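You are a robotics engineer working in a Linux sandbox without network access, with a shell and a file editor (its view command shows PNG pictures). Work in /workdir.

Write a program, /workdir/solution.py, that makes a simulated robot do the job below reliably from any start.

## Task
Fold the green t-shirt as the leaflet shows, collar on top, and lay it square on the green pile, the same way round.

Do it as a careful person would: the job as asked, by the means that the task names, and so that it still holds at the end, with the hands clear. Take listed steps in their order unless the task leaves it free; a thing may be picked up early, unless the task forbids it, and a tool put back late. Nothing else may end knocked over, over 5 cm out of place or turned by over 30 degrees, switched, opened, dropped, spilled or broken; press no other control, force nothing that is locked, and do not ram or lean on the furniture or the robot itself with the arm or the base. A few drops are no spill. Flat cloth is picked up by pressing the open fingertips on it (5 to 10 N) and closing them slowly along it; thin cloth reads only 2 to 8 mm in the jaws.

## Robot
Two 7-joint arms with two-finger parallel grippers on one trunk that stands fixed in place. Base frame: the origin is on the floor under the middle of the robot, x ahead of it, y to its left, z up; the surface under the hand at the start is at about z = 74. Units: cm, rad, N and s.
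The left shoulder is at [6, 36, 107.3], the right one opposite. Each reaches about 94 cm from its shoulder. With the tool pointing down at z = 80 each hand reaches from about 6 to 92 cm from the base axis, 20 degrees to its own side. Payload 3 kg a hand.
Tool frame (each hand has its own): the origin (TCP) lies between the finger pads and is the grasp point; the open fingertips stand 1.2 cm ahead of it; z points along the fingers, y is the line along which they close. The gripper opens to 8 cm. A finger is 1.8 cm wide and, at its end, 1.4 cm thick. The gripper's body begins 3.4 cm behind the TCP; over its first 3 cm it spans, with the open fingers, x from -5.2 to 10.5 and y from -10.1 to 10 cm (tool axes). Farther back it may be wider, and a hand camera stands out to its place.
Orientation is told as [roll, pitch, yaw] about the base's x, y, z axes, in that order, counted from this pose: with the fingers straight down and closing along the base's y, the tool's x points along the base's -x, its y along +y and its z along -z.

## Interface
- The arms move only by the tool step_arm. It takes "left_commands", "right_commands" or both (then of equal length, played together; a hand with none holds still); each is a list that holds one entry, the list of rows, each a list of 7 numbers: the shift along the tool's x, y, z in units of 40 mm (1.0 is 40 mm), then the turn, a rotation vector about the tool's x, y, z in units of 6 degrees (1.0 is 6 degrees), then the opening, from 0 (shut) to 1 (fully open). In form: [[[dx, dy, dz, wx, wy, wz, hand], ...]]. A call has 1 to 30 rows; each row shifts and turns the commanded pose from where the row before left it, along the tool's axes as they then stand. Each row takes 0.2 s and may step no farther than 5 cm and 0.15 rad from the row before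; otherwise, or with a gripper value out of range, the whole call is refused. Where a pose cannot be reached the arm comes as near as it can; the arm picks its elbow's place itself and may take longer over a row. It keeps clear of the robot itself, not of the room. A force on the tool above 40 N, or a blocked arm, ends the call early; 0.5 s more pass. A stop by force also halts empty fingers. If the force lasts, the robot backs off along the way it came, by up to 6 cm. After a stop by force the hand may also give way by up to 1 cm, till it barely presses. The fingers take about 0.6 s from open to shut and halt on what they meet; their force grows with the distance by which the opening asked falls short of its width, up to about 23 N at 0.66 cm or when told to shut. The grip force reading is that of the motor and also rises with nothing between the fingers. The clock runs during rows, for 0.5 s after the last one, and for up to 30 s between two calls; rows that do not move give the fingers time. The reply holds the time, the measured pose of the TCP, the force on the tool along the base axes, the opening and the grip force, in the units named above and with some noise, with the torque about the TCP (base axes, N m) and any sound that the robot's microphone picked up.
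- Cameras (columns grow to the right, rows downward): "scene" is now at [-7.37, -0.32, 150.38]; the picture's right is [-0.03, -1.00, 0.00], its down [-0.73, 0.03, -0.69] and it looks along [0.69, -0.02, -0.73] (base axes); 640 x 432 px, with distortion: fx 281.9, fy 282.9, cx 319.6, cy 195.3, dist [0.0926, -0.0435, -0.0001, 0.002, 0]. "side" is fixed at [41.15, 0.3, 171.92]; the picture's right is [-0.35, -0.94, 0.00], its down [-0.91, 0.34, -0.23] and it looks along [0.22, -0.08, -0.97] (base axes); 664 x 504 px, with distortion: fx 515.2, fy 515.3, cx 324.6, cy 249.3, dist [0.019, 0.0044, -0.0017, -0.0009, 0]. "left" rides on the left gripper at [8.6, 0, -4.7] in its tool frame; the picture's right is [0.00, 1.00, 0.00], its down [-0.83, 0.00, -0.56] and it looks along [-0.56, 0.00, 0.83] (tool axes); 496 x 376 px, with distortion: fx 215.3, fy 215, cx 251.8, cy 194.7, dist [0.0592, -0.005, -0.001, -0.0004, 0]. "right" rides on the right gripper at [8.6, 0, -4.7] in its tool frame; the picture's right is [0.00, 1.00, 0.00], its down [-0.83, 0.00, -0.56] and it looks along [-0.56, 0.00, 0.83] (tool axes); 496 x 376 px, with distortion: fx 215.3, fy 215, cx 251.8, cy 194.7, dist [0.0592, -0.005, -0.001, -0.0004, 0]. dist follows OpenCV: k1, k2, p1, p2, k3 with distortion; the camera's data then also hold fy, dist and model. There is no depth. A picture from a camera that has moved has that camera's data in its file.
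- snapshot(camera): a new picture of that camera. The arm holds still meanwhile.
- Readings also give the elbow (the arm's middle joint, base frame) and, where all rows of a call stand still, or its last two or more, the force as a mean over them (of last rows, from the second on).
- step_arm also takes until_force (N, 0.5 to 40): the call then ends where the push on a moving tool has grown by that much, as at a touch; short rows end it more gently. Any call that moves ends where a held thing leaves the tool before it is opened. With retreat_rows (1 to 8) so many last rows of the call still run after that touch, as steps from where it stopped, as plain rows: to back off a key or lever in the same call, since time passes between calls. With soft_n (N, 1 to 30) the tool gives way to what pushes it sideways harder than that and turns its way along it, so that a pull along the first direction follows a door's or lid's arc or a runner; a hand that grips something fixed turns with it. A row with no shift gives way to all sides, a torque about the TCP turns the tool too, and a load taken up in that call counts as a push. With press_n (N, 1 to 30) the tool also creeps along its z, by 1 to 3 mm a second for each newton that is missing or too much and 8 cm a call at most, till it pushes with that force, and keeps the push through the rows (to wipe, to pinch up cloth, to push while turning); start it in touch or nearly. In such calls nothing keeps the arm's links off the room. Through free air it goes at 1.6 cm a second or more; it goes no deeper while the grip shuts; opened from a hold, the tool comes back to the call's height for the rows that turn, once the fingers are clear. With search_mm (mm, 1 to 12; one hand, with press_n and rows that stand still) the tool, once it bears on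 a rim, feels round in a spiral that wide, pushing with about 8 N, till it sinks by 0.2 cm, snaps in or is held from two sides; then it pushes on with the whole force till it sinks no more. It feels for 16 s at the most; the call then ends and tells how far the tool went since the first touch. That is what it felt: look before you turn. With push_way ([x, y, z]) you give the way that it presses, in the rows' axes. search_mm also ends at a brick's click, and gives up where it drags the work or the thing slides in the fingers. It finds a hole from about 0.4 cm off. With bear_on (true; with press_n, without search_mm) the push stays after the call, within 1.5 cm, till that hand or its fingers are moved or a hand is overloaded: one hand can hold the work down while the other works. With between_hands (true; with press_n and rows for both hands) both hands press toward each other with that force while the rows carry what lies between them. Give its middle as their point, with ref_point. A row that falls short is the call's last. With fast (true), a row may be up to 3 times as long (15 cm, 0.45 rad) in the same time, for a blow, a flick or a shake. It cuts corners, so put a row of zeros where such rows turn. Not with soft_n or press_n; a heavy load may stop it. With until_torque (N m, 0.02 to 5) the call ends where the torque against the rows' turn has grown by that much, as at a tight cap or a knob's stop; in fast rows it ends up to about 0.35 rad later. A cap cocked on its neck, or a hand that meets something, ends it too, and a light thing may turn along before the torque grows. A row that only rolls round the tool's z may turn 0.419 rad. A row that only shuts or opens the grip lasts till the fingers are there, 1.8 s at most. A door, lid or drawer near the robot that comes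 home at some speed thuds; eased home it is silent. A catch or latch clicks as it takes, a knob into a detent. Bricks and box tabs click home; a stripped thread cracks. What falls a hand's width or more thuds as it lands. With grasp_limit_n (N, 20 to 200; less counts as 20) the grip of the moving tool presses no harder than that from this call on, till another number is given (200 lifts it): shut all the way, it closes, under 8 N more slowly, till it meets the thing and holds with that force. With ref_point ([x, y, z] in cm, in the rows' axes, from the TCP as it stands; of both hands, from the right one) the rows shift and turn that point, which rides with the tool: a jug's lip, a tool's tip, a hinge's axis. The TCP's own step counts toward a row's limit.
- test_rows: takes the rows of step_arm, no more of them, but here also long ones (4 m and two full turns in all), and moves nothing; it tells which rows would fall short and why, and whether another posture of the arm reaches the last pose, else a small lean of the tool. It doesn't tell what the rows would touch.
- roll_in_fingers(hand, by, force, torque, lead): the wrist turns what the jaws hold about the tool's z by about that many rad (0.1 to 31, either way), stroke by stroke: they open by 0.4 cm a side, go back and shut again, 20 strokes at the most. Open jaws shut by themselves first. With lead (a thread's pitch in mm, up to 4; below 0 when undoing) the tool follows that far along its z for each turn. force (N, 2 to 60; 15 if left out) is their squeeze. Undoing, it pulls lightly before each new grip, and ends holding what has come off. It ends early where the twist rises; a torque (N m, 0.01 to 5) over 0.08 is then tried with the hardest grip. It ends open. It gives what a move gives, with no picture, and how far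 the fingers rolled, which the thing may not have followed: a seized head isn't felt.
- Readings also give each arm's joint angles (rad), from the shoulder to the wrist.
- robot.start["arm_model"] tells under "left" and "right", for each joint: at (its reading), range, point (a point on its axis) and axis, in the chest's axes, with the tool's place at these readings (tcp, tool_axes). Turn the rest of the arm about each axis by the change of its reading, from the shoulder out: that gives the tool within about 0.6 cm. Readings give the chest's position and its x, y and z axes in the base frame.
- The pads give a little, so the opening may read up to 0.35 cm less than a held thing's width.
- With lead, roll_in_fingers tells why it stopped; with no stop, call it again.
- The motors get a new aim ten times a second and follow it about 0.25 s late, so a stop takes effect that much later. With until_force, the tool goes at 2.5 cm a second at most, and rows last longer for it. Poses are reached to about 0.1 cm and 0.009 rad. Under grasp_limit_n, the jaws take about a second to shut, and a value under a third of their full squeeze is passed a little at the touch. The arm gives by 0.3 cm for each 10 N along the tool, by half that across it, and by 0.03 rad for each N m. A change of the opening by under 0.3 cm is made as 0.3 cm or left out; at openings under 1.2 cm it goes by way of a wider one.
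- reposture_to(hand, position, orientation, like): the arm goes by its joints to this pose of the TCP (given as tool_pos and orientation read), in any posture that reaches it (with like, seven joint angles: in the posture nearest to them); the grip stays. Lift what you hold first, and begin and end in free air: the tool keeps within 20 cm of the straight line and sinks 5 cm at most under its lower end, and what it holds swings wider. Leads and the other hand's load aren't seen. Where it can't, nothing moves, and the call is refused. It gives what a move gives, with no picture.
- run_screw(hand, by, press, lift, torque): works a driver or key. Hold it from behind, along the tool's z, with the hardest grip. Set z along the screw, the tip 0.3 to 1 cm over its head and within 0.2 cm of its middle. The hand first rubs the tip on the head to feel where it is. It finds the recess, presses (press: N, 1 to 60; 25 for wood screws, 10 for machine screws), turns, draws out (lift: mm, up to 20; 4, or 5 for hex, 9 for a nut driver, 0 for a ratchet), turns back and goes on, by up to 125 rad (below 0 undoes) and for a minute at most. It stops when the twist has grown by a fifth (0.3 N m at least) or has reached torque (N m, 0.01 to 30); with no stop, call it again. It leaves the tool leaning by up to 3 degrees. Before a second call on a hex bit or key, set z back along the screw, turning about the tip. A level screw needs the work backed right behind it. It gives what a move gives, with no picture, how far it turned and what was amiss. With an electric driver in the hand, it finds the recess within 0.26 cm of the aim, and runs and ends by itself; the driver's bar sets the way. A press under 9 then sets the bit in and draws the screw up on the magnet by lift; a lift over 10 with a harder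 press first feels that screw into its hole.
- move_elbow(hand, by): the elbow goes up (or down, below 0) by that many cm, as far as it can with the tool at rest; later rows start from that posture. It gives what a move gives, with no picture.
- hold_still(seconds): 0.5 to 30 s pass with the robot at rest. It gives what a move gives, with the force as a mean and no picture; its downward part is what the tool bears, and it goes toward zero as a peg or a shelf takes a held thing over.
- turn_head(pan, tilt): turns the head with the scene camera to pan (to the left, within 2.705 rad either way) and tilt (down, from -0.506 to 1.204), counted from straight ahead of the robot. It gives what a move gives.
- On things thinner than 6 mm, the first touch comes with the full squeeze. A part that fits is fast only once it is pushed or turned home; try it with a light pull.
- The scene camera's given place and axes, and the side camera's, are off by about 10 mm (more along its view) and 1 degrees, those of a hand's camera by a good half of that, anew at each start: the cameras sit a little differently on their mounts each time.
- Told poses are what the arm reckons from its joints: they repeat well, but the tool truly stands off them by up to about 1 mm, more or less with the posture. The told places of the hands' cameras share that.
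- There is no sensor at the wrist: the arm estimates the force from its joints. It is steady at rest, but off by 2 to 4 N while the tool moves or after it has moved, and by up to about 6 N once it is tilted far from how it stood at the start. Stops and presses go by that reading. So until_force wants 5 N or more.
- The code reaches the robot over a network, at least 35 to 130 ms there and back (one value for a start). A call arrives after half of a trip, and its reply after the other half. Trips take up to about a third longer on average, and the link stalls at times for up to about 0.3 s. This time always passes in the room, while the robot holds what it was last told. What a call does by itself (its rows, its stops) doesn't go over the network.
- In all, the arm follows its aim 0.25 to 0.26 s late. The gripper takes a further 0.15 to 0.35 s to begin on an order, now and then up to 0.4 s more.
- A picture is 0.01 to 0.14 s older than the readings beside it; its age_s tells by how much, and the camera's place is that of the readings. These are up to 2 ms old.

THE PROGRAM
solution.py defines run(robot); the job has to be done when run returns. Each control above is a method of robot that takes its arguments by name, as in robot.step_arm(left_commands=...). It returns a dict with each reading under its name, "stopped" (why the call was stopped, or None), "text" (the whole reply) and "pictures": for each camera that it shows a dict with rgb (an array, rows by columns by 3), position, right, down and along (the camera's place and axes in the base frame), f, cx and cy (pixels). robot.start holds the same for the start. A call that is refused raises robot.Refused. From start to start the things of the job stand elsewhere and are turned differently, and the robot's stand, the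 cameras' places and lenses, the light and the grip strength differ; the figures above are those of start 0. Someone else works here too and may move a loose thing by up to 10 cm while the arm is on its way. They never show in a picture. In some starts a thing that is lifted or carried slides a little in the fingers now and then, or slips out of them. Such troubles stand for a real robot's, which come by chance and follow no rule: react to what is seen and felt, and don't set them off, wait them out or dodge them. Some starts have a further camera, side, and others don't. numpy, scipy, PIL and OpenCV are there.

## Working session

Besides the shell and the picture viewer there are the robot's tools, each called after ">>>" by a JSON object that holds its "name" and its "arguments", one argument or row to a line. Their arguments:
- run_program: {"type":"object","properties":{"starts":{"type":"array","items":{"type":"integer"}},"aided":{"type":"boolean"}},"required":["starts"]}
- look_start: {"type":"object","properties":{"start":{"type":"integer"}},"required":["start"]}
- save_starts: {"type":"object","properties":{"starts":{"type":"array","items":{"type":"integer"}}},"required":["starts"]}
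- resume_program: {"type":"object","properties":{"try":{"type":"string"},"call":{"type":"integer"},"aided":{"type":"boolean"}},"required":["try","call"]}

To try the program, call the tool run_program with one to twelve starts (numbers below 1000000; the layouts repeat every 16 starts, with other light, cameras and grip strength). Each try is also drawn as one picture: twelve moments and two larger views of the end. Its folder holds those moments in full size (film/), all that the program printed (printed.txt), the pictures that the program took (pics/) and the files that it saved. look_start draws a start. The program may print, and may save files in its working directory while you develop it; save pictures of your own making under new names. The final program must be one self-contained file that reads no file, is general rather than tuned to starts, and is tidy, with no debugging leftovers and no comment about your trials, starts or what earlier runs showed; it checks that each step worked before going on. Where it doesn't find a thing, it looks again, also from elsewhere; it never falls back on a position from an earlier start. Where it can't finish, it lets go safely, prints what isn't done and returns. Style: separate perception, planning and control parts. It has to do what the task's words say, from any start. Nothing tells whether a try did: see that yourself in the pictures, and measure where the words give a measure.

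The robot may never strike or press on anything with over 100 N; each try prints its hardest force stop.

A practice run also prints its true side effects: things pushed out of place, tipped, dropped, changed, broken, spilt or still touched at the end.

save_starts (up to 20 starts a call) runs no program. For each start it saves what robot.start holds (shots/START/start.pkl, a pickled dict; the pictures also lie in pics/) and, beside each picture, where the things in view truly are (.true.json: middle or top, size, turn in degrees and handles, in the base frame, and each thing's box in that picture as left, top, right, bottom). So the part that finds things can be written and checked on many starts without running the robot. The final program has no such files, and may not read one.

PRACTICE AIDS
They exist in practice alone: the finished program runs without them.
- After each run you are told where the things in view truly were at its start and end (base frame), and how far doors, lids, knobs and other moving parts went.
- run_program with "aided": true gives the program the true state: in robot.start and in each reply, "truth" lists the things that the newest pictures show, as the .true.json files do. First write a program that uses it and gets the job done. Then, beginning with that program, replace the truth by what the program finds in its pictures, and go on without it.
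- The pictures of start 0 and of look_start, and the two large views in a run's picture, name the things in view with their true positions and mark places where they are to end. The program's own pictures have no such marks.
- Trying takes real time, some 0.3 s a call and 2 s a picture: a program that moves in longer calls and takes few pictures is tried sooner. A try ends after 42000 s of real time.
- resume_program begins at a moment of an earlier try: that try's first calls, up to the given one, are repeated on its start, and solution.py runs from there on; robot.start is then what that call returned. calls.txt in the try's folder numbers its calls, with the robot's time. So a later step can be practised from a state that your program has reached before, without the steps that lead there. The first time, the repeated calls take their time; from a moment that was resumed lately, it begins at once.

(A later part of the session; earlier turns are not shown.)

```bash
cd /workdir; ls; wc -l src/* solution.py; awk 'length>120{print FILENAME": "FNR": "$0}' src/*.py; cat dev/mk.sh; cat dev/ed.py
```

```text
__pycache__
dev
pics
runs
shots
solution.py
src
src_016
src_020
src_021
src_022
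src_023
start0
    99 src/a_head.py
   337 src/b_per.py
   318 src/c_plan.py
   118 src/d_ctl.py
   441 src/e_job.py
  1313 solution.py
  2626 total
src/b_per.py: 50:         self.yellow = (pale - blue > np.minimum(0.42 * pale, 55)) & (red > 0.85 * green) & (green > 0.68 * red) & self.seen
src/b_per.py: 161:         apart = ~grown(chart.covers(pile.corners()), chart.cells(3 if wide else 1.2)) & (leaflet.local(chart.xy)[..., 0] < 6)
src/b_per.py: 201:         self.square = left[1] - right[1] > SHIRT_WIDTH + 6 and self.drop > 0.66 * SHIRT_LENGTH and level > 0.84 * SHIRT_WIDTH
src/c_plan.py: 13: TAPER = 0.045                                             # the folded sides draw together toward the hem, to stay hidden
src/c_plan.py: 144:     """The way that lays the hanging shirt down toward the robot, its lower end near `hem` and all of it on the table."""
src/c_plan.py: 206:     return [grip.shifted([0, 3 * SIGN[hand], 10]), grip] + [side_by_side(hand, frame, u, v, TABLE + z, (-0.2, 0.6), splay)
src/c_plan.py: 222:     poses = [Pose(at(face - 0.9 * (1 + lean) * way, TABLE + height), middle + wrap(heading(front) - middle), lean * way, 8)
src/c_plan.py: 223:              for front, lean, height in (((way, 0.2, 2.1), (-way, 0.5, 1.7)) if loaded else ((way, 0, 2), (-way, 0, 2)))]
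src/c_plan.py: 228:     """Straight pushes that take the pile toward a goal, best first: (the side's middle, its inward normal, the shift)."""
src/c_plan.py: 284:         first, last = (np.insert(places + u * pile.axis + 7 * side, 2, top + z, axis=1) for u, z in (LAY_PATH[0], LAY_PATH[-1]))
src/c_plan.py: 314:     cost = hem_cost(room, hems) + (pile_cost(room, pile, top, places) + effort)[:, None] + 4 * overlap(pile, places, hems)
src/d_ctl.py: 45:         spans = np.maximum(np.linalg.norm(steps[..., :3], axis=-1) / (0.2 * speed), turns / (0.36 if speed > 24 else 0.14))
src/d_ctl.py: 65:             self.reading = self.robot.step_arm(**{hand + '_commands': [self._rows(hand, s)] for hand, s in part.items()},
#!/bin/sh
cd /workdir/src
if [ -z "$1" ]; then cat a_head.py b_per.py c_plan.py d_ctl.py e_job.py > ../solution.py
else cat a_head.py b_per.py c_plan.py d_ctl.py e_job.py ../dev/zdev.py ../dev/$1.py > ../solution.py; fi
python3 -c "compile(open('/workdir/solution.py').read(),'s','exec')"
A,B,C,D,E=[f'/workdir/src/{n}.py' for n in('a_head','b_per','c_plan','d_ctl','e_job')]
def sub(path, old, new):
    s=open(path).read()
    assert s.count(old)==1, (path, old, s.count(old))
    open(path,'w').write(s.replace(old,new))
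def between(path,a,b,new):
    s=open(path).read(); i=s.index(a); j=s.index(b,i) if b else len(s)
    open(path,'w').write(s[:i]+new+s[j:])
```

```bash
cd /workdir; cat src/a_head.py src/b_per.py
```

```text
"""Spreads a crumpled t-shirt, folds it as the leaflet shows and lays it on its pile.

Lengths are in cm and angles in rad, in the robot's base frame.
"""
import contextlib
import itertools
import time

import cv2
import numpy as np
from scipy.optimize import least_squares
from scipy.spatial.transform import Rotation

HANDS = ('left', 'right')
SIGN = {'left': 1, 'right': -1}
TABLE = 74.0
PILE_TOP = TABLE + 4    # a first guess
SHIRT_LENGTH, SHIRT_WIDTH = 42.6, 32.0
SLEEVE = (34.0, 24.5)   # its tip's distance from the hem and from the middle line
BODY = (3.0, 20.0)      # between these distances from the hem the sides are straight


class Trouble(Exception):
    """A step did not turn out as it should."""


# ---------------------------------------------------------------- geometry

def unit(v):
    v = np.asarray(v, float)
    return v / max(np.linalg.norm(v), 1e-9)


def heading(v):
    return float(np.arctan2(v[1], v[0]))


def along(angle):
    return np.array([np.cos(angle), np.sin(angle)])


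def across(v):
    return np.array([-v[1], v[0]])


def wrap(angle):
    return (angle + np.pi) % (2 * np.pi) - np.pi


def at(xy, z):
    return np.array([xy[0], xy[1], z], float)


def distance(a, b):
    return np.linalg.norm(np.asarray(a, float) - b, axis=-1)


def other(hand):
    return 'right' if hand == 'left' else 'left'


def spin(vector):
    return cv2.Rodrigues(np.array(vector, float))[0]


class Frame:
    """Axes in the table's plane: u runs along `axis`, v to the left of it."""

    def __init__(self, origin, axis):
        self.origin, self.axis = np.array(origin, float), unit(axis)

    def local(self, points):
        return (np.asarray(points) - self.origin) @ np.array([self.axis, across(self.axis)]).T

    def world(self, u, v):
        return self.origin + u * self.axis + v * across(self.axis)

    def carried(self, point, before):
        """Where a point has gone that moved along with these axes from where they were before."""
        return self.world(*before.local(point))

    def mirrored(self, point):
        return self.world(*self.local(point) * [1, -1])


class Pile(Frame):
    """The top shirt of the pile; its axis points to the collar."""

    def __init__(self, origin, axis, length, width):
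        super().__init__(origin, axis)
        self.length, self.width = length, width

    def corners(self):
        return np.array([self.world(u * self.length / 2, v * self.width / 2) for u in (-1, 1) for v in (-1, 1)])

    def moved_to(self, origin, axis=None):
        return Pile(origin, self.axis if axis is None else axis, self.length, self.width)


# ---------------------------------------------------------------- perception

class View:
    """A picture and its camera, corrected by the error of the camera's mount."""

    def __init__(self, picture, camera, mount=None):
        self.picture, self.camera = picture, camera
        self.told_axes = np.array([picture['right'], picture['down'], picture['along']], float).T
        self.remount(np.zeros(6) if mount is None else mount)

    def remount(self, mount):
        self.place = np.array(self.picture['position'], float) + self.told_axes @ mount[:3]
        self.axes = self.told_axes @ spin(mount[3:])

    def project(self, points):
        lens = self.picture
        q = (np.asarray(points, float) - self.place) @ self.axes
        depth = np.maximum(q[..., 2], 1e-3)
        x, y = q[..., 0] / depth, q[..., 1] / depth
        k1, k2, p1, p2, k3 = lens['dist']
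        outside = x * x + y * y > 2.6
        r2 = np.minimum(x * x + y * y, 2.6)
        gain = 1 + r2 * (k1 + r2 * (k2 + r2 * k3))
        u = lens['f'] * (x * gain + 2 * p1 * x * y + p2 * (r2 + 2 * x * x)) + lens['cx']
        v = lens['fy'] * (y * gain + 2 * p2 * x * y + p1 * (r2 + 2 * y * y)) + lens['cy']
        return np.clip(np.stack([np.where(outside, -1e3, u), v], -1), -1e4, 1e4)

    def sample(self, points):
        rgb = np.ascontiguousarray(self.picture['rgb'])
        u, v = np.moveaxis(self.project(points).astype(np.float32), -1, 0)
        seen = (u > 1) & (u < rgb.shape[1] - 2) & (v > 1) & (v < rgb.shape[0] - 2)
        return cv2.remap(rgb, u, v, cv2.INTER_LINEAR).astype(np.float32), seen


class Chart:
    """A view resampled on the level plane at `depth`, or on the upright plane x = `depth`."""

    def __init__(self, view, low, high, depth, cell=0.2, upright=False, least_green=0.06):
        self.cell = cell
        a, b = np.meshgrid(np.arange(low[0], high[0], cell), np.arange(low[1], high[1], cell), indexing='ij')
        self.xy = np.stack([a, b], -1)
        self.rgb, self.seen = view.sample(np.insert(self.xy, 0 if upright else 2, depth, axis=-1))
        red, green, blue = np.moveaxis(cv2.GaussianBlur(self.rgb, (0, 0), 0.6), -1, 0)
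        greenness = (green - red) / (green + red + 8)
        sure = (greenness > 0.15) & (green > blue) & self.seen
        rest = self.seen & ~sure
        level = (np.median(greenness[sure]) + np.median(greenness[rest])) / 2 if sure.any() and rest.any() else 0.15
        self.green = (greenness > np.clip(level, least_green, 0.17)) & (green > 0.98 * blue) & self.seen
        pale = np.minimum(red, green)
        self.yellow = (pale - blue > np.minimum(0.42 * pale, 55)) & (red > 0.85 * green) & (green > 0.68 * red) & self.seen

    def cells(self, length):
        return int(round(length / self.cell))

    def area(self, mask):
        return float(mask.sum()) * self.cell ** 2

    def middle(self, mask):
        return self.xy[mask].mean(0)

    def blobs(self, mask, least):
        """The connected parts of a mask that cover `least` cm2 or more, largest first."""
        _, labels, stats, _ = cv2.connectedComponentsWithStats(mask.astype(np.uint8), connectivity=4)
        areas = stats[1:, cv2.CC_STAT_AREA] * self.cell ** 2
        return [labels == k + 1 for k in np.argsort(-areas) if areas[k] >= least]

    def rim(self, mask):
        outline = max(contours(mask), key=len)[:, 0]
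        return self.xy[outline[:, 1], outline[:, 0]]

    def covers(self, points):
        """Which cells lie within the convex hull of these points."""
        cells = np.round((np.asarray(points) - self.xy[0, 0]) / self.cell).astype(np.int32)
        mask = np.zeros(self.seen.shape, np.uint8)
        return cv2.fillConvexPoly(mask, cv2.convexHull(np.ascontiguousarray(cells[:, ::-1])), 1) > 0


def contours(mask):
    return cv2.findContours(mask.astype(np.uint8), cv2.RETR_EXTERNAL, cv2.CHAIN_APPROX_NONE)[0]


def filled(mask):
    return cv2.drawContours(np.zeros(mask.shape, np.uint8), contours(mask), -1, 1, -1) > 0


def grown(mask, cells):
    disc = cv2.getStructuringElement(cv2.MORPH_ELLIPSE, (2 * abs(cells) + 1,) * 2)
    return (cv2.dilate if cells > 0 else cv2.erode)(mask.astype(np.uint8), disc) > 0


def fit_line(x, y):
    """The line (slope, offset) that most of the points follow, and their scatter about it."""
    if len(x) < 8 or np.ptp(x) < 2:
        raise Trouble('an edge of the shirt is not to be seen')
    weight = np.ones(len(x))
    for _ in range(5):
        line = np.polyfit(x, y, 1, w=weight)
        miss = y - np.polyval(line, x)
        weight = 1 / np.sqrt(1 + (miss / 0.3) ** 2)
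    return line, float(np.percentile(np.abs(miss), 90))


class Shape(Frame):
    """An outline with one square end and two sides that are straight for a stretch of u.
    u runs from that end, v from the middle between the sides; the given frame is a first guess."""

    def __init__(self, points, origin, axis, straight):
        super().__init__(origin, axis)
        u, v = self.local(points).T
        near = u < u.min() + 12
        middle = (v[near].min() + v[near].max()) / 2
        end = near & (np.abs(v - middle) < 0.3 * np.ptp(v[near]))
        (slope, start), _ = fit_line(v[end] - middle, u[end])
        self.origin, self.axis = self.world(start, middle), along(heading(self.axis) - np.arctan(slope))
        for _ in range(4):
            u, v = self.local(points).T
            body = (u > straight[0]) & (u < straight[1])
            (left, left_scatter), (right, right_scatter) = (fit_line(u[body & (v * s > 0)], v[body & (v * s > 0)])
                                                            for s in (1, -1))
            self.widths = np.poly1d(left - right)
            self.width = float(self.widths(np.mean(straight)))
            end = (u < 7) & (np.abs(v) < self.width / 2 - 2.5)
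            (self.skew, start), end_scatter = fit_line(v[end], u[end])
            self.scatter = max(left_scatter, right_scatter, end_scatter)
            slope, offset = (left + right) / 2
            self.origin, self.axis = self.world(start, offset), along(heading(self.axis) + np.arctan(slope))
        self.u, self.v = self.local(points).T
        self.length = float(self.u[np.abs(self.v) < 8].max(initial=0))

    def _share(self, values, percent):
        if not len(values):
            raise Trouble('a corner of the shirt is not to be seen')
        return float(np.percentile(values, percent))

    def side(self, s, u):
        """v of the outline at u, on the side whose sign is s."""
        return s * self._share(s * self.v[(np.abs(self.u - u) < 0.9) & (self.v * s > 0)], 95)

    def foot(self, v):
        """u of the square end at v."""
        return self._share(self.u[(np.abs(self.v - v) < 0.9) & (self.u < 12)], 20)

    def corner(self, s, from_end, from_side):
        """(u, v) of a point just inside a corner of the square end."""
        v = self.side(s, self.foot(s * (self.width / 2 - 3)) + 2) - s * from_side
        return self.foot(v - s * max(0, 2 - from_side)) + from_end, v

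    def outermost(self, s, start):
        """(u, v) of the outline's widest bulge on side s, beyond u = start."""
        reach = np.where(self.u > start, self.v * s, -99)
        best = reach > reach.max() - 1.2
        return float(np.median(self.u[best])), s * float(np.median(reach[best]))


class Cloth:
    """The loose shirt as a view shows it on the table, with the pile left out."""

    def __init__(self, view, low, high, pile, leaflet, z):
        wide = view.camera == 'scene'
        self.chart = chart = Chart(view, low, high, z, 0.5 if wide else 0.2, least_green=0.14 if wide else 0.06)
        apart = ~grown(chart.covers(pile.corners()), chart.cells(3 if wide else 1.2)) & (leaflet.local(chart.xy)[..., 0] < 6)
        blobs = chart.blobs(grown(grown(chart.green, 2), -2) & apart, 100)
        if not blobs:
            raise Trouble('the shirt is not to be seen')
        self.mask = filled(blobs[0])
        self.rim = chart.rim(self.mask)
        self.shows_print = chart.area(grown(self.mask & ~blobs[0], -1)) > 12

    def _depth(self):
        return cv2.distanceTransform(self.mask.astype(np.uint8), cv2.DIST_L2, 5) * self.chart.cell

    def middle(self):
        depth = self._depth()
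        return self.chart.middle(depth > 0.85 * depth.max())

    def tip(self, way):
        """A place to pinch just inside the part that lies farthest along `way`."""
        points = self.chart.xy[self._depth() > 1.1]
        return points[np.argmax(points @ way)]

    def shape(self, guess, straight):
        return Shape(self.rim, guess.origin, guess.axis, straight)


class Hanging:
    """How the shirt hangs between two hands. Only by its sleeves does it hang square; otherwise
    a free sleeve makes a step in its outline on the side of the hand that has the wrong part."""

    def __init__(self, view, left, right, pile, top):
        x = (left[0] + right[0]) / 2
        chart = Chart(view, (right[1], TABLE + 3), (left[1], left[2] - 3), x, 0.4, True, 0.13)
        rays = np.array([at(corner, z) for corner in pile.corners() for z in (TABLE, top)]) - view.place
        before_pile = chart.covers((view.place + rays * (x - view.place[0]) / rays[:, :1])[:, 1:])
        blobs = chart.blobs(grown(grown(chart.green, 1), -1) & ~grown(before_pile, 3), 100)
        held = [blob for blob in blobs if blob[:, -8:].any()]
        if not held:
            raise Trouble('the shirt is not to be seen between the hands')
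        drops = np.where(held[0], left[2] - chart.xy[..., 1], 0).max(1)
        self.drop = float(np.percentile(drops, 95))
        level = (drops > self.drop - 5).sum() * chart.cell
        self.square = left[1] - right[1] > SHIRT_WIDTH + 6 and self.drop > 0.66 * SHIRT_LENGTH and level > 0.84 * SHIRT_WIDTH
        step = chart.cells(3.2)
        drops = np.pad(drops, step)
        rightmost, leftmost = np.flatnonzero(drops > max(self.drop - 4, 0))[[0, -1]]
        steeper_left = drops[leftmost] - drops[leftmost + step] > drops[rightmost] - drops[rightmost - step]
        self.wrong_hand = 'left' if steeper_left else 'right'


def print_marks(view, near, z):
    """Three marks of a shirt's print near a place: the sun, and the white part's left and right end."""
    chart = Chart(view, near - 22, near + 22, z)
    blue = chart.rgb[..., 2]
    body = filled(grown(grown(chart.green, 5), -5))
    for sun in chart.blobs(chart.yellow & grown(body, -4), 6):
        middle = chart.middle(sun)
        close = (distance(chart.xy, middle) < 14.5) & body
        base, bright = np.median(blue[chart.green & close]), np.percentile(blue[close], 93)
        weight = np.clip((blue - base) / max(bright - base, 1) * 2.5 - 0.75, 0, 1) * close
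        parts = chart.blobs(weight > 0.5, 3)
        if chart.area(sun) > 20 or bright < 1.4 * base or not parts:
            continue
        white = np.any(parts, axis=0)
        if not 35 < chart.area(white) < 110 or not chart.seen[grown(white | sun, 3)].all():
            continue
        white = grown(white, 2)
        centre = np.average(chart.xy[white], 0, weight[white])
        spread, axes = np.linalg.eigh(np.cov(chart.xy[white].T, aweights=weight[white]))
        arm = axes[:, 1] * np.sqrt(spread[1]) * np.sign(across(middle - centre) @ axes[:, 1])
        return np.array([middle, centre + arm, centre - arm])
    return None


def print_frame(marks):
    """The print's own axes: u points to the collar."""
    return Frame(marks.mean(0), across(marks[2] - marks[1]))


def calibrate(views, near):
    """Each camera's mount error and the height of the pile, such that all views agree on where its print is."""
    cameras = sorted({view.camera for view in views})
    scale = np.concatenate([np.repeat([1.0, 0.017] if c == 'scene' else [0.55, 0.01], 3) for c in cameras])
    found = [(view, print_marks(view, near[:2], near[2])) for view in views]
    found = [(view, marks) for view, marks in found if marks is not None]
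    if any(sum(view.camera == hand for view, _ in found) < 2 for hand in HANDS):
        raise Trouble('the print on the pile was not seen often enough')
    pixels = [view.project(np.insert(marks, 2, near[2], axis=1)) for view, marks in found]

    def mounts(x):
        return dict(zip(cameras, (x[7:] * scale).reshape(-1, 6)))

    def misfit(x):
        marks, errors, mount = np.insert(x[:6].reshape(3, 2), 2, x[6], axis=1), [x[7:], [x[6] - near[2]]], mounts(x)
        for (view, _), seen in zip(found, pixels):
            view.remount(mount[view.camera])
            error = view.project(marks) - seen
            errors += [error.mean(0) / 0.5, (error - error.mean(0)).ravel() / 0.35]
        return np.concatenate(errors)

    first = np.r_[np.median([marks for _, marks in found], 0).ravel(), near[2], np.zeros(len(scale))]
    best = least_squares(misfit, first, loss='soft_l1', f_scale=2.0, max_nfev=15).x
    return mounts(best), float(best[6])


def find_pile_roughly(view, z):
    """About where the middle of the pile is, from a view of the whole table."""
    chart = Chart(view, (15, -75), (100, 75), z, 0.4, least_green=0.14)
    for sun in chart.blobs(chart.yellow & filled(grown(grown(chart.green, 3), -3)), 4):
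        marks = print_marks(view, chart.middle(sun), z)
        if marks is not None:
            return print_frame(marks).world(3, 0)
    raise Trouble('the pile is not to be seen')


def find_print(view, near, top):
    marks = print_marks(view, near, top)
    if marks is None:
        raise Trouble('no print shows on top of the pile')
    return print_frame(marks)


def measure_pile(view, near, top):
    """The pile's top shirt and its print, from a view from above."""
    frame = find_print(view, near, top)
    chart = Chart(view, frame.origin - 22, frame.origin + 22, top - 1)
    u, v = np.moveaxis(frame.local(chart.xy), -1, 0)
    body = filled(grown(grown(chart.green & (np.abs(v) < 14) & (np.abs(u - 4) < 16), 3), -3))
    shape = Shape(chart.rim(chart.blobs(body, 0)[0]), frame.world(-6, 0), frame.axis, (2.5, 18))
    if shape.scatter > 1.5 or not 15 < shape.width < shape.length < 28:
        raise Trouble('the edges of the pile are not to be seen')
    return Pile(shape.world(shape.length / 2, 0), shape.axis, shape.length, shape.width), frame


def follow_pile(view, near, first, top):
    """The pile as it stands now, going by its print; `first` is what measure_pile found."""
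    (measured, before), now = first, find_print(view, near, top)
    origin = now.carried(measured.origin, before)
    return measured.moved_to(origin, now.carried(measured.world(1, 0), before) - origin)


def measure_stack(view, pile, top):
    """The outline of the pile with the shirt on it."""
    chart = Chart(view, pile.origin - 26, pile.origin + 26, top + 1)
    blobs = chart.blobs(filled(grown(grown(chart.green, 3), -3)), 150)
    if not blobs:
        raise Trouble('the pile is not where it was')
    return chart.rim(blobs[0])


def find_leaflet(view):
    """The foot of the leaflet as a frame (u points behind it), and half its width."""
    chart = Chart(view, (45, -75), (125, 75), TABLE, 0.5)
    blue = chart.rgb[..., 2]
    white = (blue > 1.5 * np.median(blue[chart.seen])) | (blue > 215)
    for sheet in chart.blobs(grown(grown(white & chart.seen, 2), -2), 400):
        if chart.area(chart.covers(chart.xy[sheet]) & chart.green) < 60:
            continue
        outline = cv2.approxPolyDP(cv2.convexHull(chart.rim(sheet).astype(np.float32)), 1.5, True)[:, 0]
        sides = [(a, b) for a, b in zip(outline, np.roll(outline, 1, 0))
                 if abs(b[1] - a[1]) > max(25, abs(b[0] - a[0]))]
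        if sides:
            a, b = sorted(min(sides, key=lambda side: side[0][0] + side[1][0]), key=lambda p: p[1])
            return Frame((a + b) / 2, across(a - b)), float(distance(a, b)) / 2
    raise Trouble('the leaflet is not to be seen')


def find_table_edges(view, pile):
    """x of the table's near edge and y of its right edge, where it turns dark."""
    chart = Chart(view, (8, -85), (pile[0] + 22, 25), TABLE, 0.5)
    x, y = chart.xy[:, 0, 0], chart.xy[0, :, 1]
    light = np.ma.masked_array(chart.rgb[..., 0], ~chart.seen | grown(filled(chart.green), 4))
    wood = np.ma.median(light[x > pile[0] - 8])
    rows = np.ma.median(light[:, y > -20], axis=1).filled(wood)
    near = max(x[(rows < 0.6 * wood) & (x < pile[0])], default=x[0])
    columns = np.ma.median(light[x > near + 8], axis=0).filled(0)
    return float(near), float(max(y[(columns < 0.55 * wood) & (y < pile[1] - 8)], default=y[0]))
```

```bash
cd /workdir; cat src/c_plan.py src/d_ctl.py
```

```text
# ---------------------------------------------------------------- planning

SHOULDER = {'left': np.array([6.0, 36.0, 107.3]), 'right': np.array([6.0, -36.0, 107.3])}
YAW_RANGE = {'left': (-3.4, 1.8), 'right': (-1.8, 3.4)}   # counted from the bearing of the tool
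EASY_SPAN = (24.0, 68.5)                                  # shoulder to wrist
DOWN = np.diag([-1.0, 1.0, -1.0])
FINGERTIP = 1.2
PINCH_HEIGHT = TABLE + 1.25
FOLD_LOSS = {'first': 1.05, 'second': 0.7}                # what folding a side takes from the width
PUSH_CONE = 0.28                                          # the pile follows a push this far off square
SPLAY = 0.24                                              # lets the hands work side by side
LEAFLET_GAP = 8.3                                         # a pinch keeps this far from the leaflet's foot
TAPER = 0.045                                             # the folded sides draw together toward the hem, to stay hidden
HEM_LIFT, HEM_DRAG = 22.0, 10.5                           # lifting the hem so high draws the shirt on by so much
LAY_PATH = ((14.0, 27.0), (14.0, 21.0), (7.2, 18.5), (-3.6, 9.0), (-9.3, 3.0))   # (u, height) over the pile


class Pose:
    """Where a hand is to go. At yaw 0 its camera is on the robot's side; `lean` tilts the fingers
    that way by its length; `opening` is in cm. A yaw or opening of None stays as it is."""

    def __init__(self, p, yaw=None, lean=(0.0, 0.0), opening=None):
        self.p, self.yaw, self.lean, self.opening = np.array(p, float), yaw, np.array(lean, float), opening

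    def shifted(self, by):
        return Pose(self.p + by, self.yaw, self.lean, self.opening)


def bearing(hand, p):
    return heading(np.asarray(p)[:2] - SHOULDER[hand][:2])


def tool_axes(yaw, lean):
    return spin([lean[1], -lean[0], 0]) @ spin([0, 0, yaw]) @ DOWN


def wrist_span(hand, p, lean):
    """The distance from shoulder to wrist; takes arrays of places and leans."""
    def normed(v):
        return v / np.linalg.norm(v, axis=-1, keepdims=True)

    tilt = np.linalg.norm(lean, axis=-1, keepdims=True)
    z = np.concatenate([lean * np.sinc(tilt / np.pi), -np.cos(tilt)], -1)
    flange = p - 21.0 * z - SHOULDER[hand]
    out = normed(flange * [1, 1, 0])
    return np.linalg.norm(flange - 8.8 * normed(out - (out * z).sum(-1, keepdims=True) * z), axis=-1)


def strain(hand, p, lean):
    """How far a pose lies outside of the arm's easy reach."""
    span = wrist_span(hand, p, np.asarray(lean, float))
    return np.maximum(0, np.maximum(EASY_SPAN[0] - span, span - EASY_SPAN[1]))


def leaning(hand, p, way, low, high, base=(0.0, 0.0)):
    """The least lean along `way`, within limits and on top of `base`, that brings p into easy reach."""
    amounts = np.r_[0, np.arange(low, high + 0.01, 0.02)]
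    leans = base + amounts[:, None] * way
    return leans[np.argmin(strain(hand, np.asarray(p, float), leans) + 0.1 * np.abs(amounts))]


def aloft(hand, p, yaw=None, opening=None):
    """A pose in the air; the nearer the table, the less it may lean."""
    most = np.clip(0.3 + 0.05 * (p[2] - TABLE - 3), 0.3, 0.9)
    return Pose(p, yaw, leaning(hand, p, along(bearing(hand, p)), -most, most), opening)


def pinching(hand, xy, yaw, opening, z=PINCH_HEIGHT):
    """A pose on the cloth; it leans only so that both fingertips stay level."""
    return Pose(at(xy, z), yaw, leaning(hand, at(xy, z), along(yaw), -0.4, 0.3), opening)


def lifted_off(hand, pose):
    """The way up from the cloth; close to the shoulder it slants outward."""
    high = pose.shifted([0, 0, 9])
    outward = min(8, 1.5 * beyond(EASY_SPAN[0], wrist_span(hand, high.p, high.lean)))
    return [pose.shifted([0, 0, 3]), high.shifted([outward, 0, 0])]


def handy(xy):
    """The left hand, unless the place lies beyond its reach."""
    return 'left' if distance(xy, SHOULDER['left'][:2]) < 80 or xy[1] > 0 else 'right'


def sideways(hand, forward=0.0):
    """The yaw that closes the fingers along `forward` and has the camera on the hand's own side."""
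    return forward - SIGN[hand] * np.pi / 2


def parked(hand):
    return Pose([42, 54 * SIGN[hand], 108], 0.25 * SIGN[hand], opening=8)


def viewpoint(hand, target, height, yaw=None):
    """A pose from which the hand's camera looks down on a place from about that height."""
    yaw = bearing(hand, target) if yaw is None else yaw
    p, lean = at(target - 3 * along(yaw), TABLE + height - 7), -0.3 * along(yaw)
    while wrist_span(hand, p, lean) > EASY_SPAN[1]:
        p, lean = p - at(along(yaw), 0), 0.93 * lean
    while wrist_span(hand, p, lean) < EASY_SPAN[0] + 6:
        p = p + at(along(yaw), 0)
    return Pose(p, yaw, lean, 8)


def calibration_poses(hand, target, count=4):
    """Poses that show the target from well-spread sides and in well-spread parts of the picture."""
    camera, sight = np.array([8.6, 0, -4.7]), np.array([[0, 1, 0], [-0.83, 0, -0.56], [-0.56, 0, 0.83]]).T
    poses, traits = [], []
    for dx, dy, tilt in itertools.product(range(-36, 25, 10), range(-35, 36, 10), (-0.25, 0.25)):
        p = at(target[:2] + [dx, dy], TABLE + 32)
        if p[0] < 28 or distance(p[:2], SHOULDER[hand][:2]) < 36 or distance(p, parked(other(hand)).p) < 30:
            continue
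        for yaw in bearing(hand, p) + np.linspace(*(0.75 * np.array(YAW_RANGE[hand])), 8):
            lean = tilt * along(yaw)
            axes = tool_axes(yaw, lean)
            x, y, depth = (target - p - axes @ camera) @ axes @ sight
            if 25 < depth < 46 and abs(x) < 0.5 * depth and -0.35 < y / depth < 0.08 and not strain(hand, p, lean):
                poses.append(Pose(p, yaw, lean, 8))
                traits.append([*along(yaw), 1.5 * x / depth, 2 * y / depth])
    if len(poses) < count:
        raise Trouble('the pile is out of reach')
    traits = np.array(traits)
    chosen = [int(np.argmax(distance(traits, traits.mean(0))))]
    while len(chosen) < count:
        chosen.append(int(np.argmax(distance(traits[:, None], traits[chosen]).min(1))))
    return sorted((poses[k] for k in chosen), key=lambda pose: -SIGN[hand] * pose.yaw)


def side_by_side(hand, frame, u, v, z, freedom, splay=SPLAY, opening=None):
    """One hand's pose when both work close together, their fingers closing along the frame's axis."""
    p = at(frame.world(u, v), z)
    lean = leaning(hand, p, frame.axis, *freedom, -SIGN[hand] * splay * across(frame.axis))
    return Pose(p, sideways(hand, heading(frame.axis)), lean, opening)


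def arc(start, end, bulge, last_height):
    """The points that an edge passes when it is turned over from one place on the table to another."""
    t = np.linspace(0, np.pi, 9)[1:, None]
    heights = PINCH_HEIGHT + bulge * distance(start, end) / 2 * np.sin(t) + (last_height - PINCH_HEIGHT) * t / np.pi
    return np.hstack([start + (end - start) * (1 - np.cos(t)) / 2, heights])


def top_lay(hand, room, hem, y, drop):
    """The way that lays the hanging shirt down toward the robot, its lower end near `hem` and all of it on the table."""
    first = hem[0] + 2
    last = max(first - drop - 6, room.near_edge + 5, 31)
    stops = (first, drop + 4), (first - 14, drop - 10), (last, max(3, drop + 1 - first + last))
    return [aloft(hand, np.array([x, y, TABLE + z])) for x, z in stops]


def hem_lay(hand, start, hem, half):
    """The ways that hang the shirt from its hem and lay it down again, the hem going to just short of `hem`.
    The hands are already on their way forward when the collar end touches down."""
    def stop(back, height):
        p = at(hem + [-back, SIGN[hand] * half], TABLE + height)
        return aloft(hand, p, sideways(hand)) if height > 10 else pinching(hand, p, sideways(hand), None, p[2])

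    back = min(48, hem[0] - 14)
    up = [aloft(hand, at(start + [-4, 0], TABLE + 7)), stop(22, 28), stop(back - 6, 48), stop(back, 47)]
    return up, [stop(back - 7, 40), stop(30.5, 29.5), stop(10, 8), stop(1.8, 2.2)]


def strip_width(pile, u):
    """How wide the shirt is to be, so far from its hem, once both sides are folded in."""
    return pile.width + 0.6 - TAPER * (SLEEVE[0] - u)


def side_crease(shape, s, pile, turn):
    """The line along which side s is folded in: the first goes by the shirt's middle, the second by the first."""
    def point(u):
        width = strip_width(pile, u)
        return shape.world(u, s * (FOLD_LOSS[turn] + (width / 2 if turn == 'first' else width - shape.widths(u) / 2)))

    return Frame(point(0), point(SLEEVE[0]) - point(0))


def side_fold(hand, start, end, forward, at_hem, last_height):
    """Poses above, on and with one end of a side. The hand at the sleeve leans out of the other arm's way."""
    if at_hem:
        grip = pinching(hand, start, forward, 3.0)
        return [grip.shifted([0, 0, 10]), grip] + [aloft(hand, p) for p in arc(start, end, 0.8, last_height)]
    grip = pinching(hand, start, forward - SIGN[hand] * np.pi, 3.0)
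    way = [Pose(p, grip.yaw, along(bearing(hand, p)) * min(0.35, 0.06 * (p[2] - TABLE - 2)), opening)
           for p, opening in [(grip.p + [0, 0, 8], 3.0)] + [(p, None) for p in arc(start, end, 0.8, last_height)]]
    return [way[0], grip] + way[1:]


def hem_fold(hand, start, end, forward):
    """Poses above, on and with one corner of the hem. It goes straight up first, which draws the collar end
    well on to the table."""
    frame = Frame((0, 0), along(forward))
    drag = HEM_DRAG * frame.axis
    grip = side_by_side(hand, frame, *frame.local(start), PINCH_HEIGHT + 0.1, (0, 0), 0.1, 3.4)
    way = [at(start - frame.axis * back, TABLE + z) for back, z in ((0.5, 8), (1, 15), (1, HEM_LIFT))]
    way += list(arc(start + drag, end + drag, 0.85, TABLE + 4)[3:])
    return [grip.shifted([0, 0, 10]), grip] + [side_by_side(hand, frame, *frame.local(p[:2]), p[2], (-0.25, 0.2), 0.1)
                                               for p in way]


def packet_pick(hand, packet, half):
    """Poses above, on and with one corner of the packet's fold, until the packet hangs from it."""
    frame, v = Frame(packet.origin, -packet.axis), SIGN[hand] * half
    splay, back = np.clip(0.06 + 0.012 * (frame.origin[0] - 42), 0.06, SPLAY), min(12, frame.origin[0] - 36)
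    foot = (packet.foot(half) + packet.foot(-half)) / 2
    grip = side_by_side(hand, frame, -foot - 0.3, v, TABLE + 1.85, (0, 0), splay, 4.6)
    return [grip.shifted([0, 3 * SIGN[hand], 10]), grip] + [side_by_side(hand, frame, u, v, TABLE + z, (-0.2, 0.6), splay)
                                                            for u, z in ((-1 - back / 4, 9), (-back, 24), (-back, 32))]


def packet_lay(hand, pile, top, half):
    """The way that lays the hanging packet on the pile, collar end first, and the way off it."""
    lay = [side_by_side(hand, pile, u, SIGN[hand] * half, top + z, (0, min(0.85, 0.2 + 0.04 * z))) for u, z in LAY_PATH]
    last = lay[-1]
    off = last.p + at(-1.5 * pile.axis, 3.5), last.p + at(4 * pile.axis + 4 * SIGN[hand] * across(pile.axis), 12)
    return lay, [Pose(p, last.yaw, leaning(hand, p, pile.axis, -0.26, 0, last.lean)) for p in off]


def pushing(hand, face, way, loaded):
    """Poses in which the open fingers touch the middle of a side of the pile, to push it along `way`, best first.
    They lean to keep the gripper clear of a shirt that lies on top."""
    middle = bearing(hand, face) + np.mean(YAW_RANGE[hand])
    poses = [Pose(at(face - 0.9 * (1 + lean) * way, TABLE + height), middle + wrap(heading(front) - middle), lean * way, 8)
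             for front, lean, height in (((way, 0.2, 2.1), (-way, 0.5, 1.7)) if loaded else ((way, 0, 2), (-way, 0, 2)))]
    return sorted(poses, key=lambda pose: abs(pose.yaw - middle) - loaded * (along(pose.yaw) @ way))


def pushes(pile, goal):
    """Straight pushes that take the pile toward a goal, best first: (the side's middle, its inward normal, the shift)."""
    u, v = pile.local(goal)
    ends, sides = (pile.axis, u, v, pile.length), (across(pile.axis), v, u, pile.width)
    if abs(u) < PUSH_CONE * abs(v) + 1.5:
        order = [sides]
    elif abs(v) < PUSH_CONE * abs(u) + 1.5:
        order = [ends]
    else:
        order = [ends, sides] if u > 0 else [sides, ends]
    for axis, ahead, _, size in order:
        way = axis * np.sign(ahead)
        aside = np.clip((goal - pile.origin) @ across(way), -PUSH_CONE * abs(ahead), PUSH_CONE * abs(ahead))
        yield pile.origin - way * (size / 2 + 0.4), way, way * abs(ahead) + aside * across(way)


class Room:
    """The free part of the table."""

    def __init__(self, near_edge, right_edge, leaflet, half_width):
        self.near_edge, self.right_edge = near_edge, right_edge
        self.leaflet, self.half_width = leaflet, half_width

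    def far_limit(self, low, high):
        """x of the leaflet's foot between two values of y; takes arrays."""
        foot = np.array([self.leaflet.world(0, v) for v in np.linspace(-1, 1, 22) * self.half_width])
        within = (foot[:, 1] > np.asarray(low)[..., None]) & (foot[:, 1] < np.asarray(high)[..., None])
        return np.where(within, foot[:, 0], 120).min(-1)

    def kept_clear(self, spot):
        """The place nearest to `spot` that can be pinched without touching the leaflet."""
        return np.array([min(spot[0], self.far_limit(spot[1] - 5, spot[1] + 5) - LEAFLET_GAP), spot[1]])


def beyond(value, limit):
    return np.maximum(value - limit, 0)


def hem_cost(room, hems):
    """How badly it suits to spread the shirt, collar toward the robot, with the middle of its hem at these places."""
    x, y = hems.T
    gap = room.far_limit(y - 19, y + 19) - x
    cost = 5 * beyond(LEAFLET_GAP - 0.7, gap) + 0.3 * beyond(10, gap)
    cost += 4 * beyond(room.near_edge + SLEEVE[0] + 2.5, x) + 0.4 * beyond(room.near_edge + SHIRT_LENGTH + 1, x)
    for hand in HANDS:
        def radius(back, aside):
            return distance(hems + [-back, SIGN[hand] * aside], SHOULDER[hand][:2])
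        cost += 3 * beyond(28, radius(40, 7)) + 0.2 * beyond(34, radius(40, 7))
        cost += 3 * beyond(radius(SLEEVE[0], -SLEEVE[1]), 78) + 3 * beyond(radius(1, 3), 79.5)
    return cost + 0.3 * beyond(x, 72) + 0.03 * np.abs(y)


def pile_cost(room, pile, top, places):
    """How badly it suits to lay the shirt on the pile at these places."""
    cost = np.zeros(len(places))
    for hand in HANDS:
        side = SIGN[hand] * across(pile.axis)
        first, last = (np.insert(places + u * pile.axis + 7 * side, 2, top + z, axis=1) for u, z in (LAY_PATH[0], LAY_PATH[-1]))
        cost += 4 * beyond(wrist_span(hand, first, 0.75 * pile.axis - SPLAY * side), EASY_SPAN[1])
        cramped = beyond(EASY_SPAN[0], wrist_span(hand, last, -SPLAY * side))
        cost += 0.4 * cramped + 3 * beyond(cramped, 3.5)
    for corner in pile.corners() - pile.origin:
        x, y = (places + corner).T
        cost += 2 * beyond(room.near_edge - 2, x) + 2 * beyond(room.right_edge - 1, y)
        cost += 2 * beyond(x + 6, room.far_limit(y - 4, y + 4))
    return cost


def overlap(pile, places, hems):
    """How far the pile at each place would reach into the room needed by the shirt at each hem."""
    corners = pile.corners() - pile.origin
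    rim = np.concatenate([np.linspace(corners[a], corners[b], 5) for a, b in ((0, 1), (1, 3), (3, 2))])
    depth = np.zeros((len(places), len(hems)))
    for point in rim:
        x, y = np.moveaxis((places + point)[:, None] - hems, -1, 0)
        sleeve = np.minimum(y + SLEEVE[1] + 3, 9.5 - np.abs(x + SLEEVE[0]))
        depth = np.maximum(depth, np.maximum(y + SHIRT_WIDTH / 2 + 4.5, sleeve))
    return depth


def lay_out(room, pile, top):
    """Where to spread the shirt and where the pile has to be to take it, moving the pile as little as can be."""
    hems = np.array(list(itertools.product(np.arange(54.0, 78), np.arange(-4.0, 15, 2))))
    shifts = np.array(list(itertools.product(np.arange(-14.0, 19, 2), np.arange(-32.0, 27, 2))))
    places = pile.origin + shifts @ np.array([pile.axis, across(pile.axis)])
    short, long = np.sort(np.abs(shifts), axis=1).T
    effort = 4.0 * (long > 0) + 3.0 * (short > PUSH_CONE * long) + 0.15 * distance(shifts, 0)
    cost = hem_cost(room, hems) + (pile_cost(room, pile, top, places) + effort)[:, None] + 4 * overlap(pile, places, hems)
    place, hem = np.unravel_index(np.argmin(cost), cost.shape)
    return hems[hem], places[place]


# ---------------------------------------------------------------- control

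class Arms:
    """Turns poses into rows for the robot. A hand's state is (x, y, z, yaw, lean x, lean y, opening)."""

    def __init__(self, robot):
        self.robot, self.reading, self.state = robot, robot.start, {}
        for hand in HANDS:
            self._resume(hand, 0.0 if self.reading[hand + '_grip_force'] > 5 else self.width(hand))

    def position(self, hand):
        return np.array(self.reading[hand + '_tool_pos'], float)

    def width(self, hand):
        return float(self.reading[hand + '_gripper_width'])

    def holds(self, hand):
        return self.state[hand][6] == 0 and self.width(hand) > 0.07

    def pose(self, hand):
        state = self.state[hand]
        return Pose(state[:3], state[3], state[4:6])

    def _resume(self, hand, opening):
        """Takes the measured pose as the one to go on from."""
        axes = Rotation.from_euler('xyz', self.reading[hand + '_orientation']).as_matrix() @ DOWN
        lean = unit(axes[:2, 2]) * np.arccos(np.clip(-axes[2, 2], -1, 1))
        yaw = heading((tool_axes(0, lean) @ DOWN).T @ axes @ DOWN[:, 0])
        middle = bearing(hand, self.position(hand)) + np.mean(YAW_RANGE[hand])
        self.state[hand] = np.r_[self.position(hand), middle + wrap(yaw - middle), lean, opening]

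    def _knots(self, hand, poses):
        knots = [self.state[hand]]
        for pose in poses:
            yaw, opening = knots[-1][[3, 6]]
            knots.append(np.r_[pose.p, yaw if pose.yaw is None else pose.yaw, pose.lean,
                               opening if pose.opening is None else pose.opening])
        return np.array(knots)

    def _timed(self, ways, speed):
        """The hands' states row by row; the hands pass their n-th poses together."""
        knots = {hand: self._knots(hand, poses) for hand, poses in ways.items()}
        steps = np.array([np.diff(k, axis=0) for k in knots.values()])
        turns = np.abs(steps[..., 3]) + np.linalg.norm(steps[..., 4:6], axis=-1)
        spans = np.maximum(np.linalg.norm(steps[..., :3], axis=-1) / (0.2 * speed), turns / (0.36 if speed > 24 else 0.14))
        marks = np.r_[0, np.cumsum(np.maximum(spans.max(0), 1e-3))]
        pace = np.ones(int(np.ceil(marks[-1])))
        if speed > 6:
            pace = np.r_[0.5, pace[1:], 0.5]
        ticks = np.cumsum(pace) / pace.sum() * marks[-1]
        return {hand: np.stack([np.interp(ticks, marks, part) for part in k.T], 1) for hand, k in knots.items()}

    def _rows(self, hand, states):
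        rows = []
        for last, state in zip([self.state[hand], *states], states):
            before, after = tool_axes(last[3], last[4:6]), tool_axes(state[3], state[4:6])
            turn = Rotation.from_matrix(before.T @ after).as_rotvec() / np.radians(6)
            rows.append(np.r_[before.T @ (state[:3] - last[:3]) / 4, turn, np.clip(state[6] / 8, 0, 1)].tolist())
        return rows

    def _play(self, states, **options):
        """Runs the rows and returns why they were cut short, if they were."""
        for i in range(0, len(next(iter(states.values()))), 30):
            part = {hand: s[i:i + 30] for hand, s in states.items()}
            self.reading = self.robot.step_arm(**{hand + '_commands': [self._rows(hand, s)] for hand, s in part.items()},
                                               **options)
            stopped = self.reading['stopped'] or ('out of reach' if 'out of reach' in self.reading['text'] else None)
            for hand, s in part.items():
                self.state[hand] = s[-1].copy()
                if stopped or distance(s[-1][:3], self.position(hand)) > 1.0:
                    self._resume(hand, s[-1][6])
            if stopped:
                return stopped
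        return None

    def attempt(self, ways, speed=45.0, **options):
        """Leads each hand through its poses; returns why the move was cut short, if it was."""
        if speed > 24:
            options['fast'] = True
        return self._play(self._timed(ways, speed), **options)

    def move(self, ways, speed=45.0):
        """As attempt, but a blocked arm gets a slower second go, and any other stop is trouble."""
        stopped = self.attempt(ways, speed)
        if stopped and 'blocked' in stopped:
            reached = np.argmin(np.sum([[distance(pose.p, self.position(hand)) for pose in poses]
                                        for hand, poses in ways.items()], axis=0))
            stopped = self.attempt({hand: poses[reached:] for hand, poses in ways.items()}, min(speed, 10))
        if stopped:
            raise Trouble(f'a move was cut short ({stopped})')

    def can_follow(self, ways):
        """Whether the arms could pass through these poses from where they are; moves nothing."""
        rows = {}
        for hand, poses in ways.items():
            knots = self._knots(hand, poses)
            rows[hand + '_commands'] = [self._rows(hand, np.vstack([(knots[0] + knots[1]) / 2, knots[1:]]))]
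        return 'fall short' not in self.robot.test_rows(**rows)['text']

    def grip(self, hands, opening):
        self._play({hand: np.array([np.r_[self.state[hand][:6], opening]]) for hand in hands})

    def twisted(self, hand):
        """Whether the arm has drifted far from its plain elbow-up posture."""
        joints = self.reading[hand + '_joint angles']
        out = along(bearing(hand, self.position(hand)))
        swing = (np.array(self.reading[hand + '_elbow'][:2]) - SHOULDER[hand][:2]) @ across(out)
        return abs(joints[4]) > 1.2 or joints[5] < 0.2 or abs(joints[2]) > 0.85 or abs(swing) > 12

    def reposture(self, hand, pose):
        """Goes to a pose by the joints, ending in the plain posture."""
        out, wrist = -SIGN[hand] * bearing(hand, pose.p), -SIGN[hand] * (bearing(hand, pose.p) - pose.yaw)
        orientation = Rotation.from_matrix(tool_axes(pose.yaw, pose.lean) @ DOWN).as_euler('xyz')
        self.reading = self.robot.reposture_to(hand=hand, position=pose.p.tolist(), orientation=orientation.tolist(),
                                               like=[out, -0.3, 0.0, 2.4, 0.0, 1.1, wrist])
        self._resume(hand, self.state[hand][6])
```

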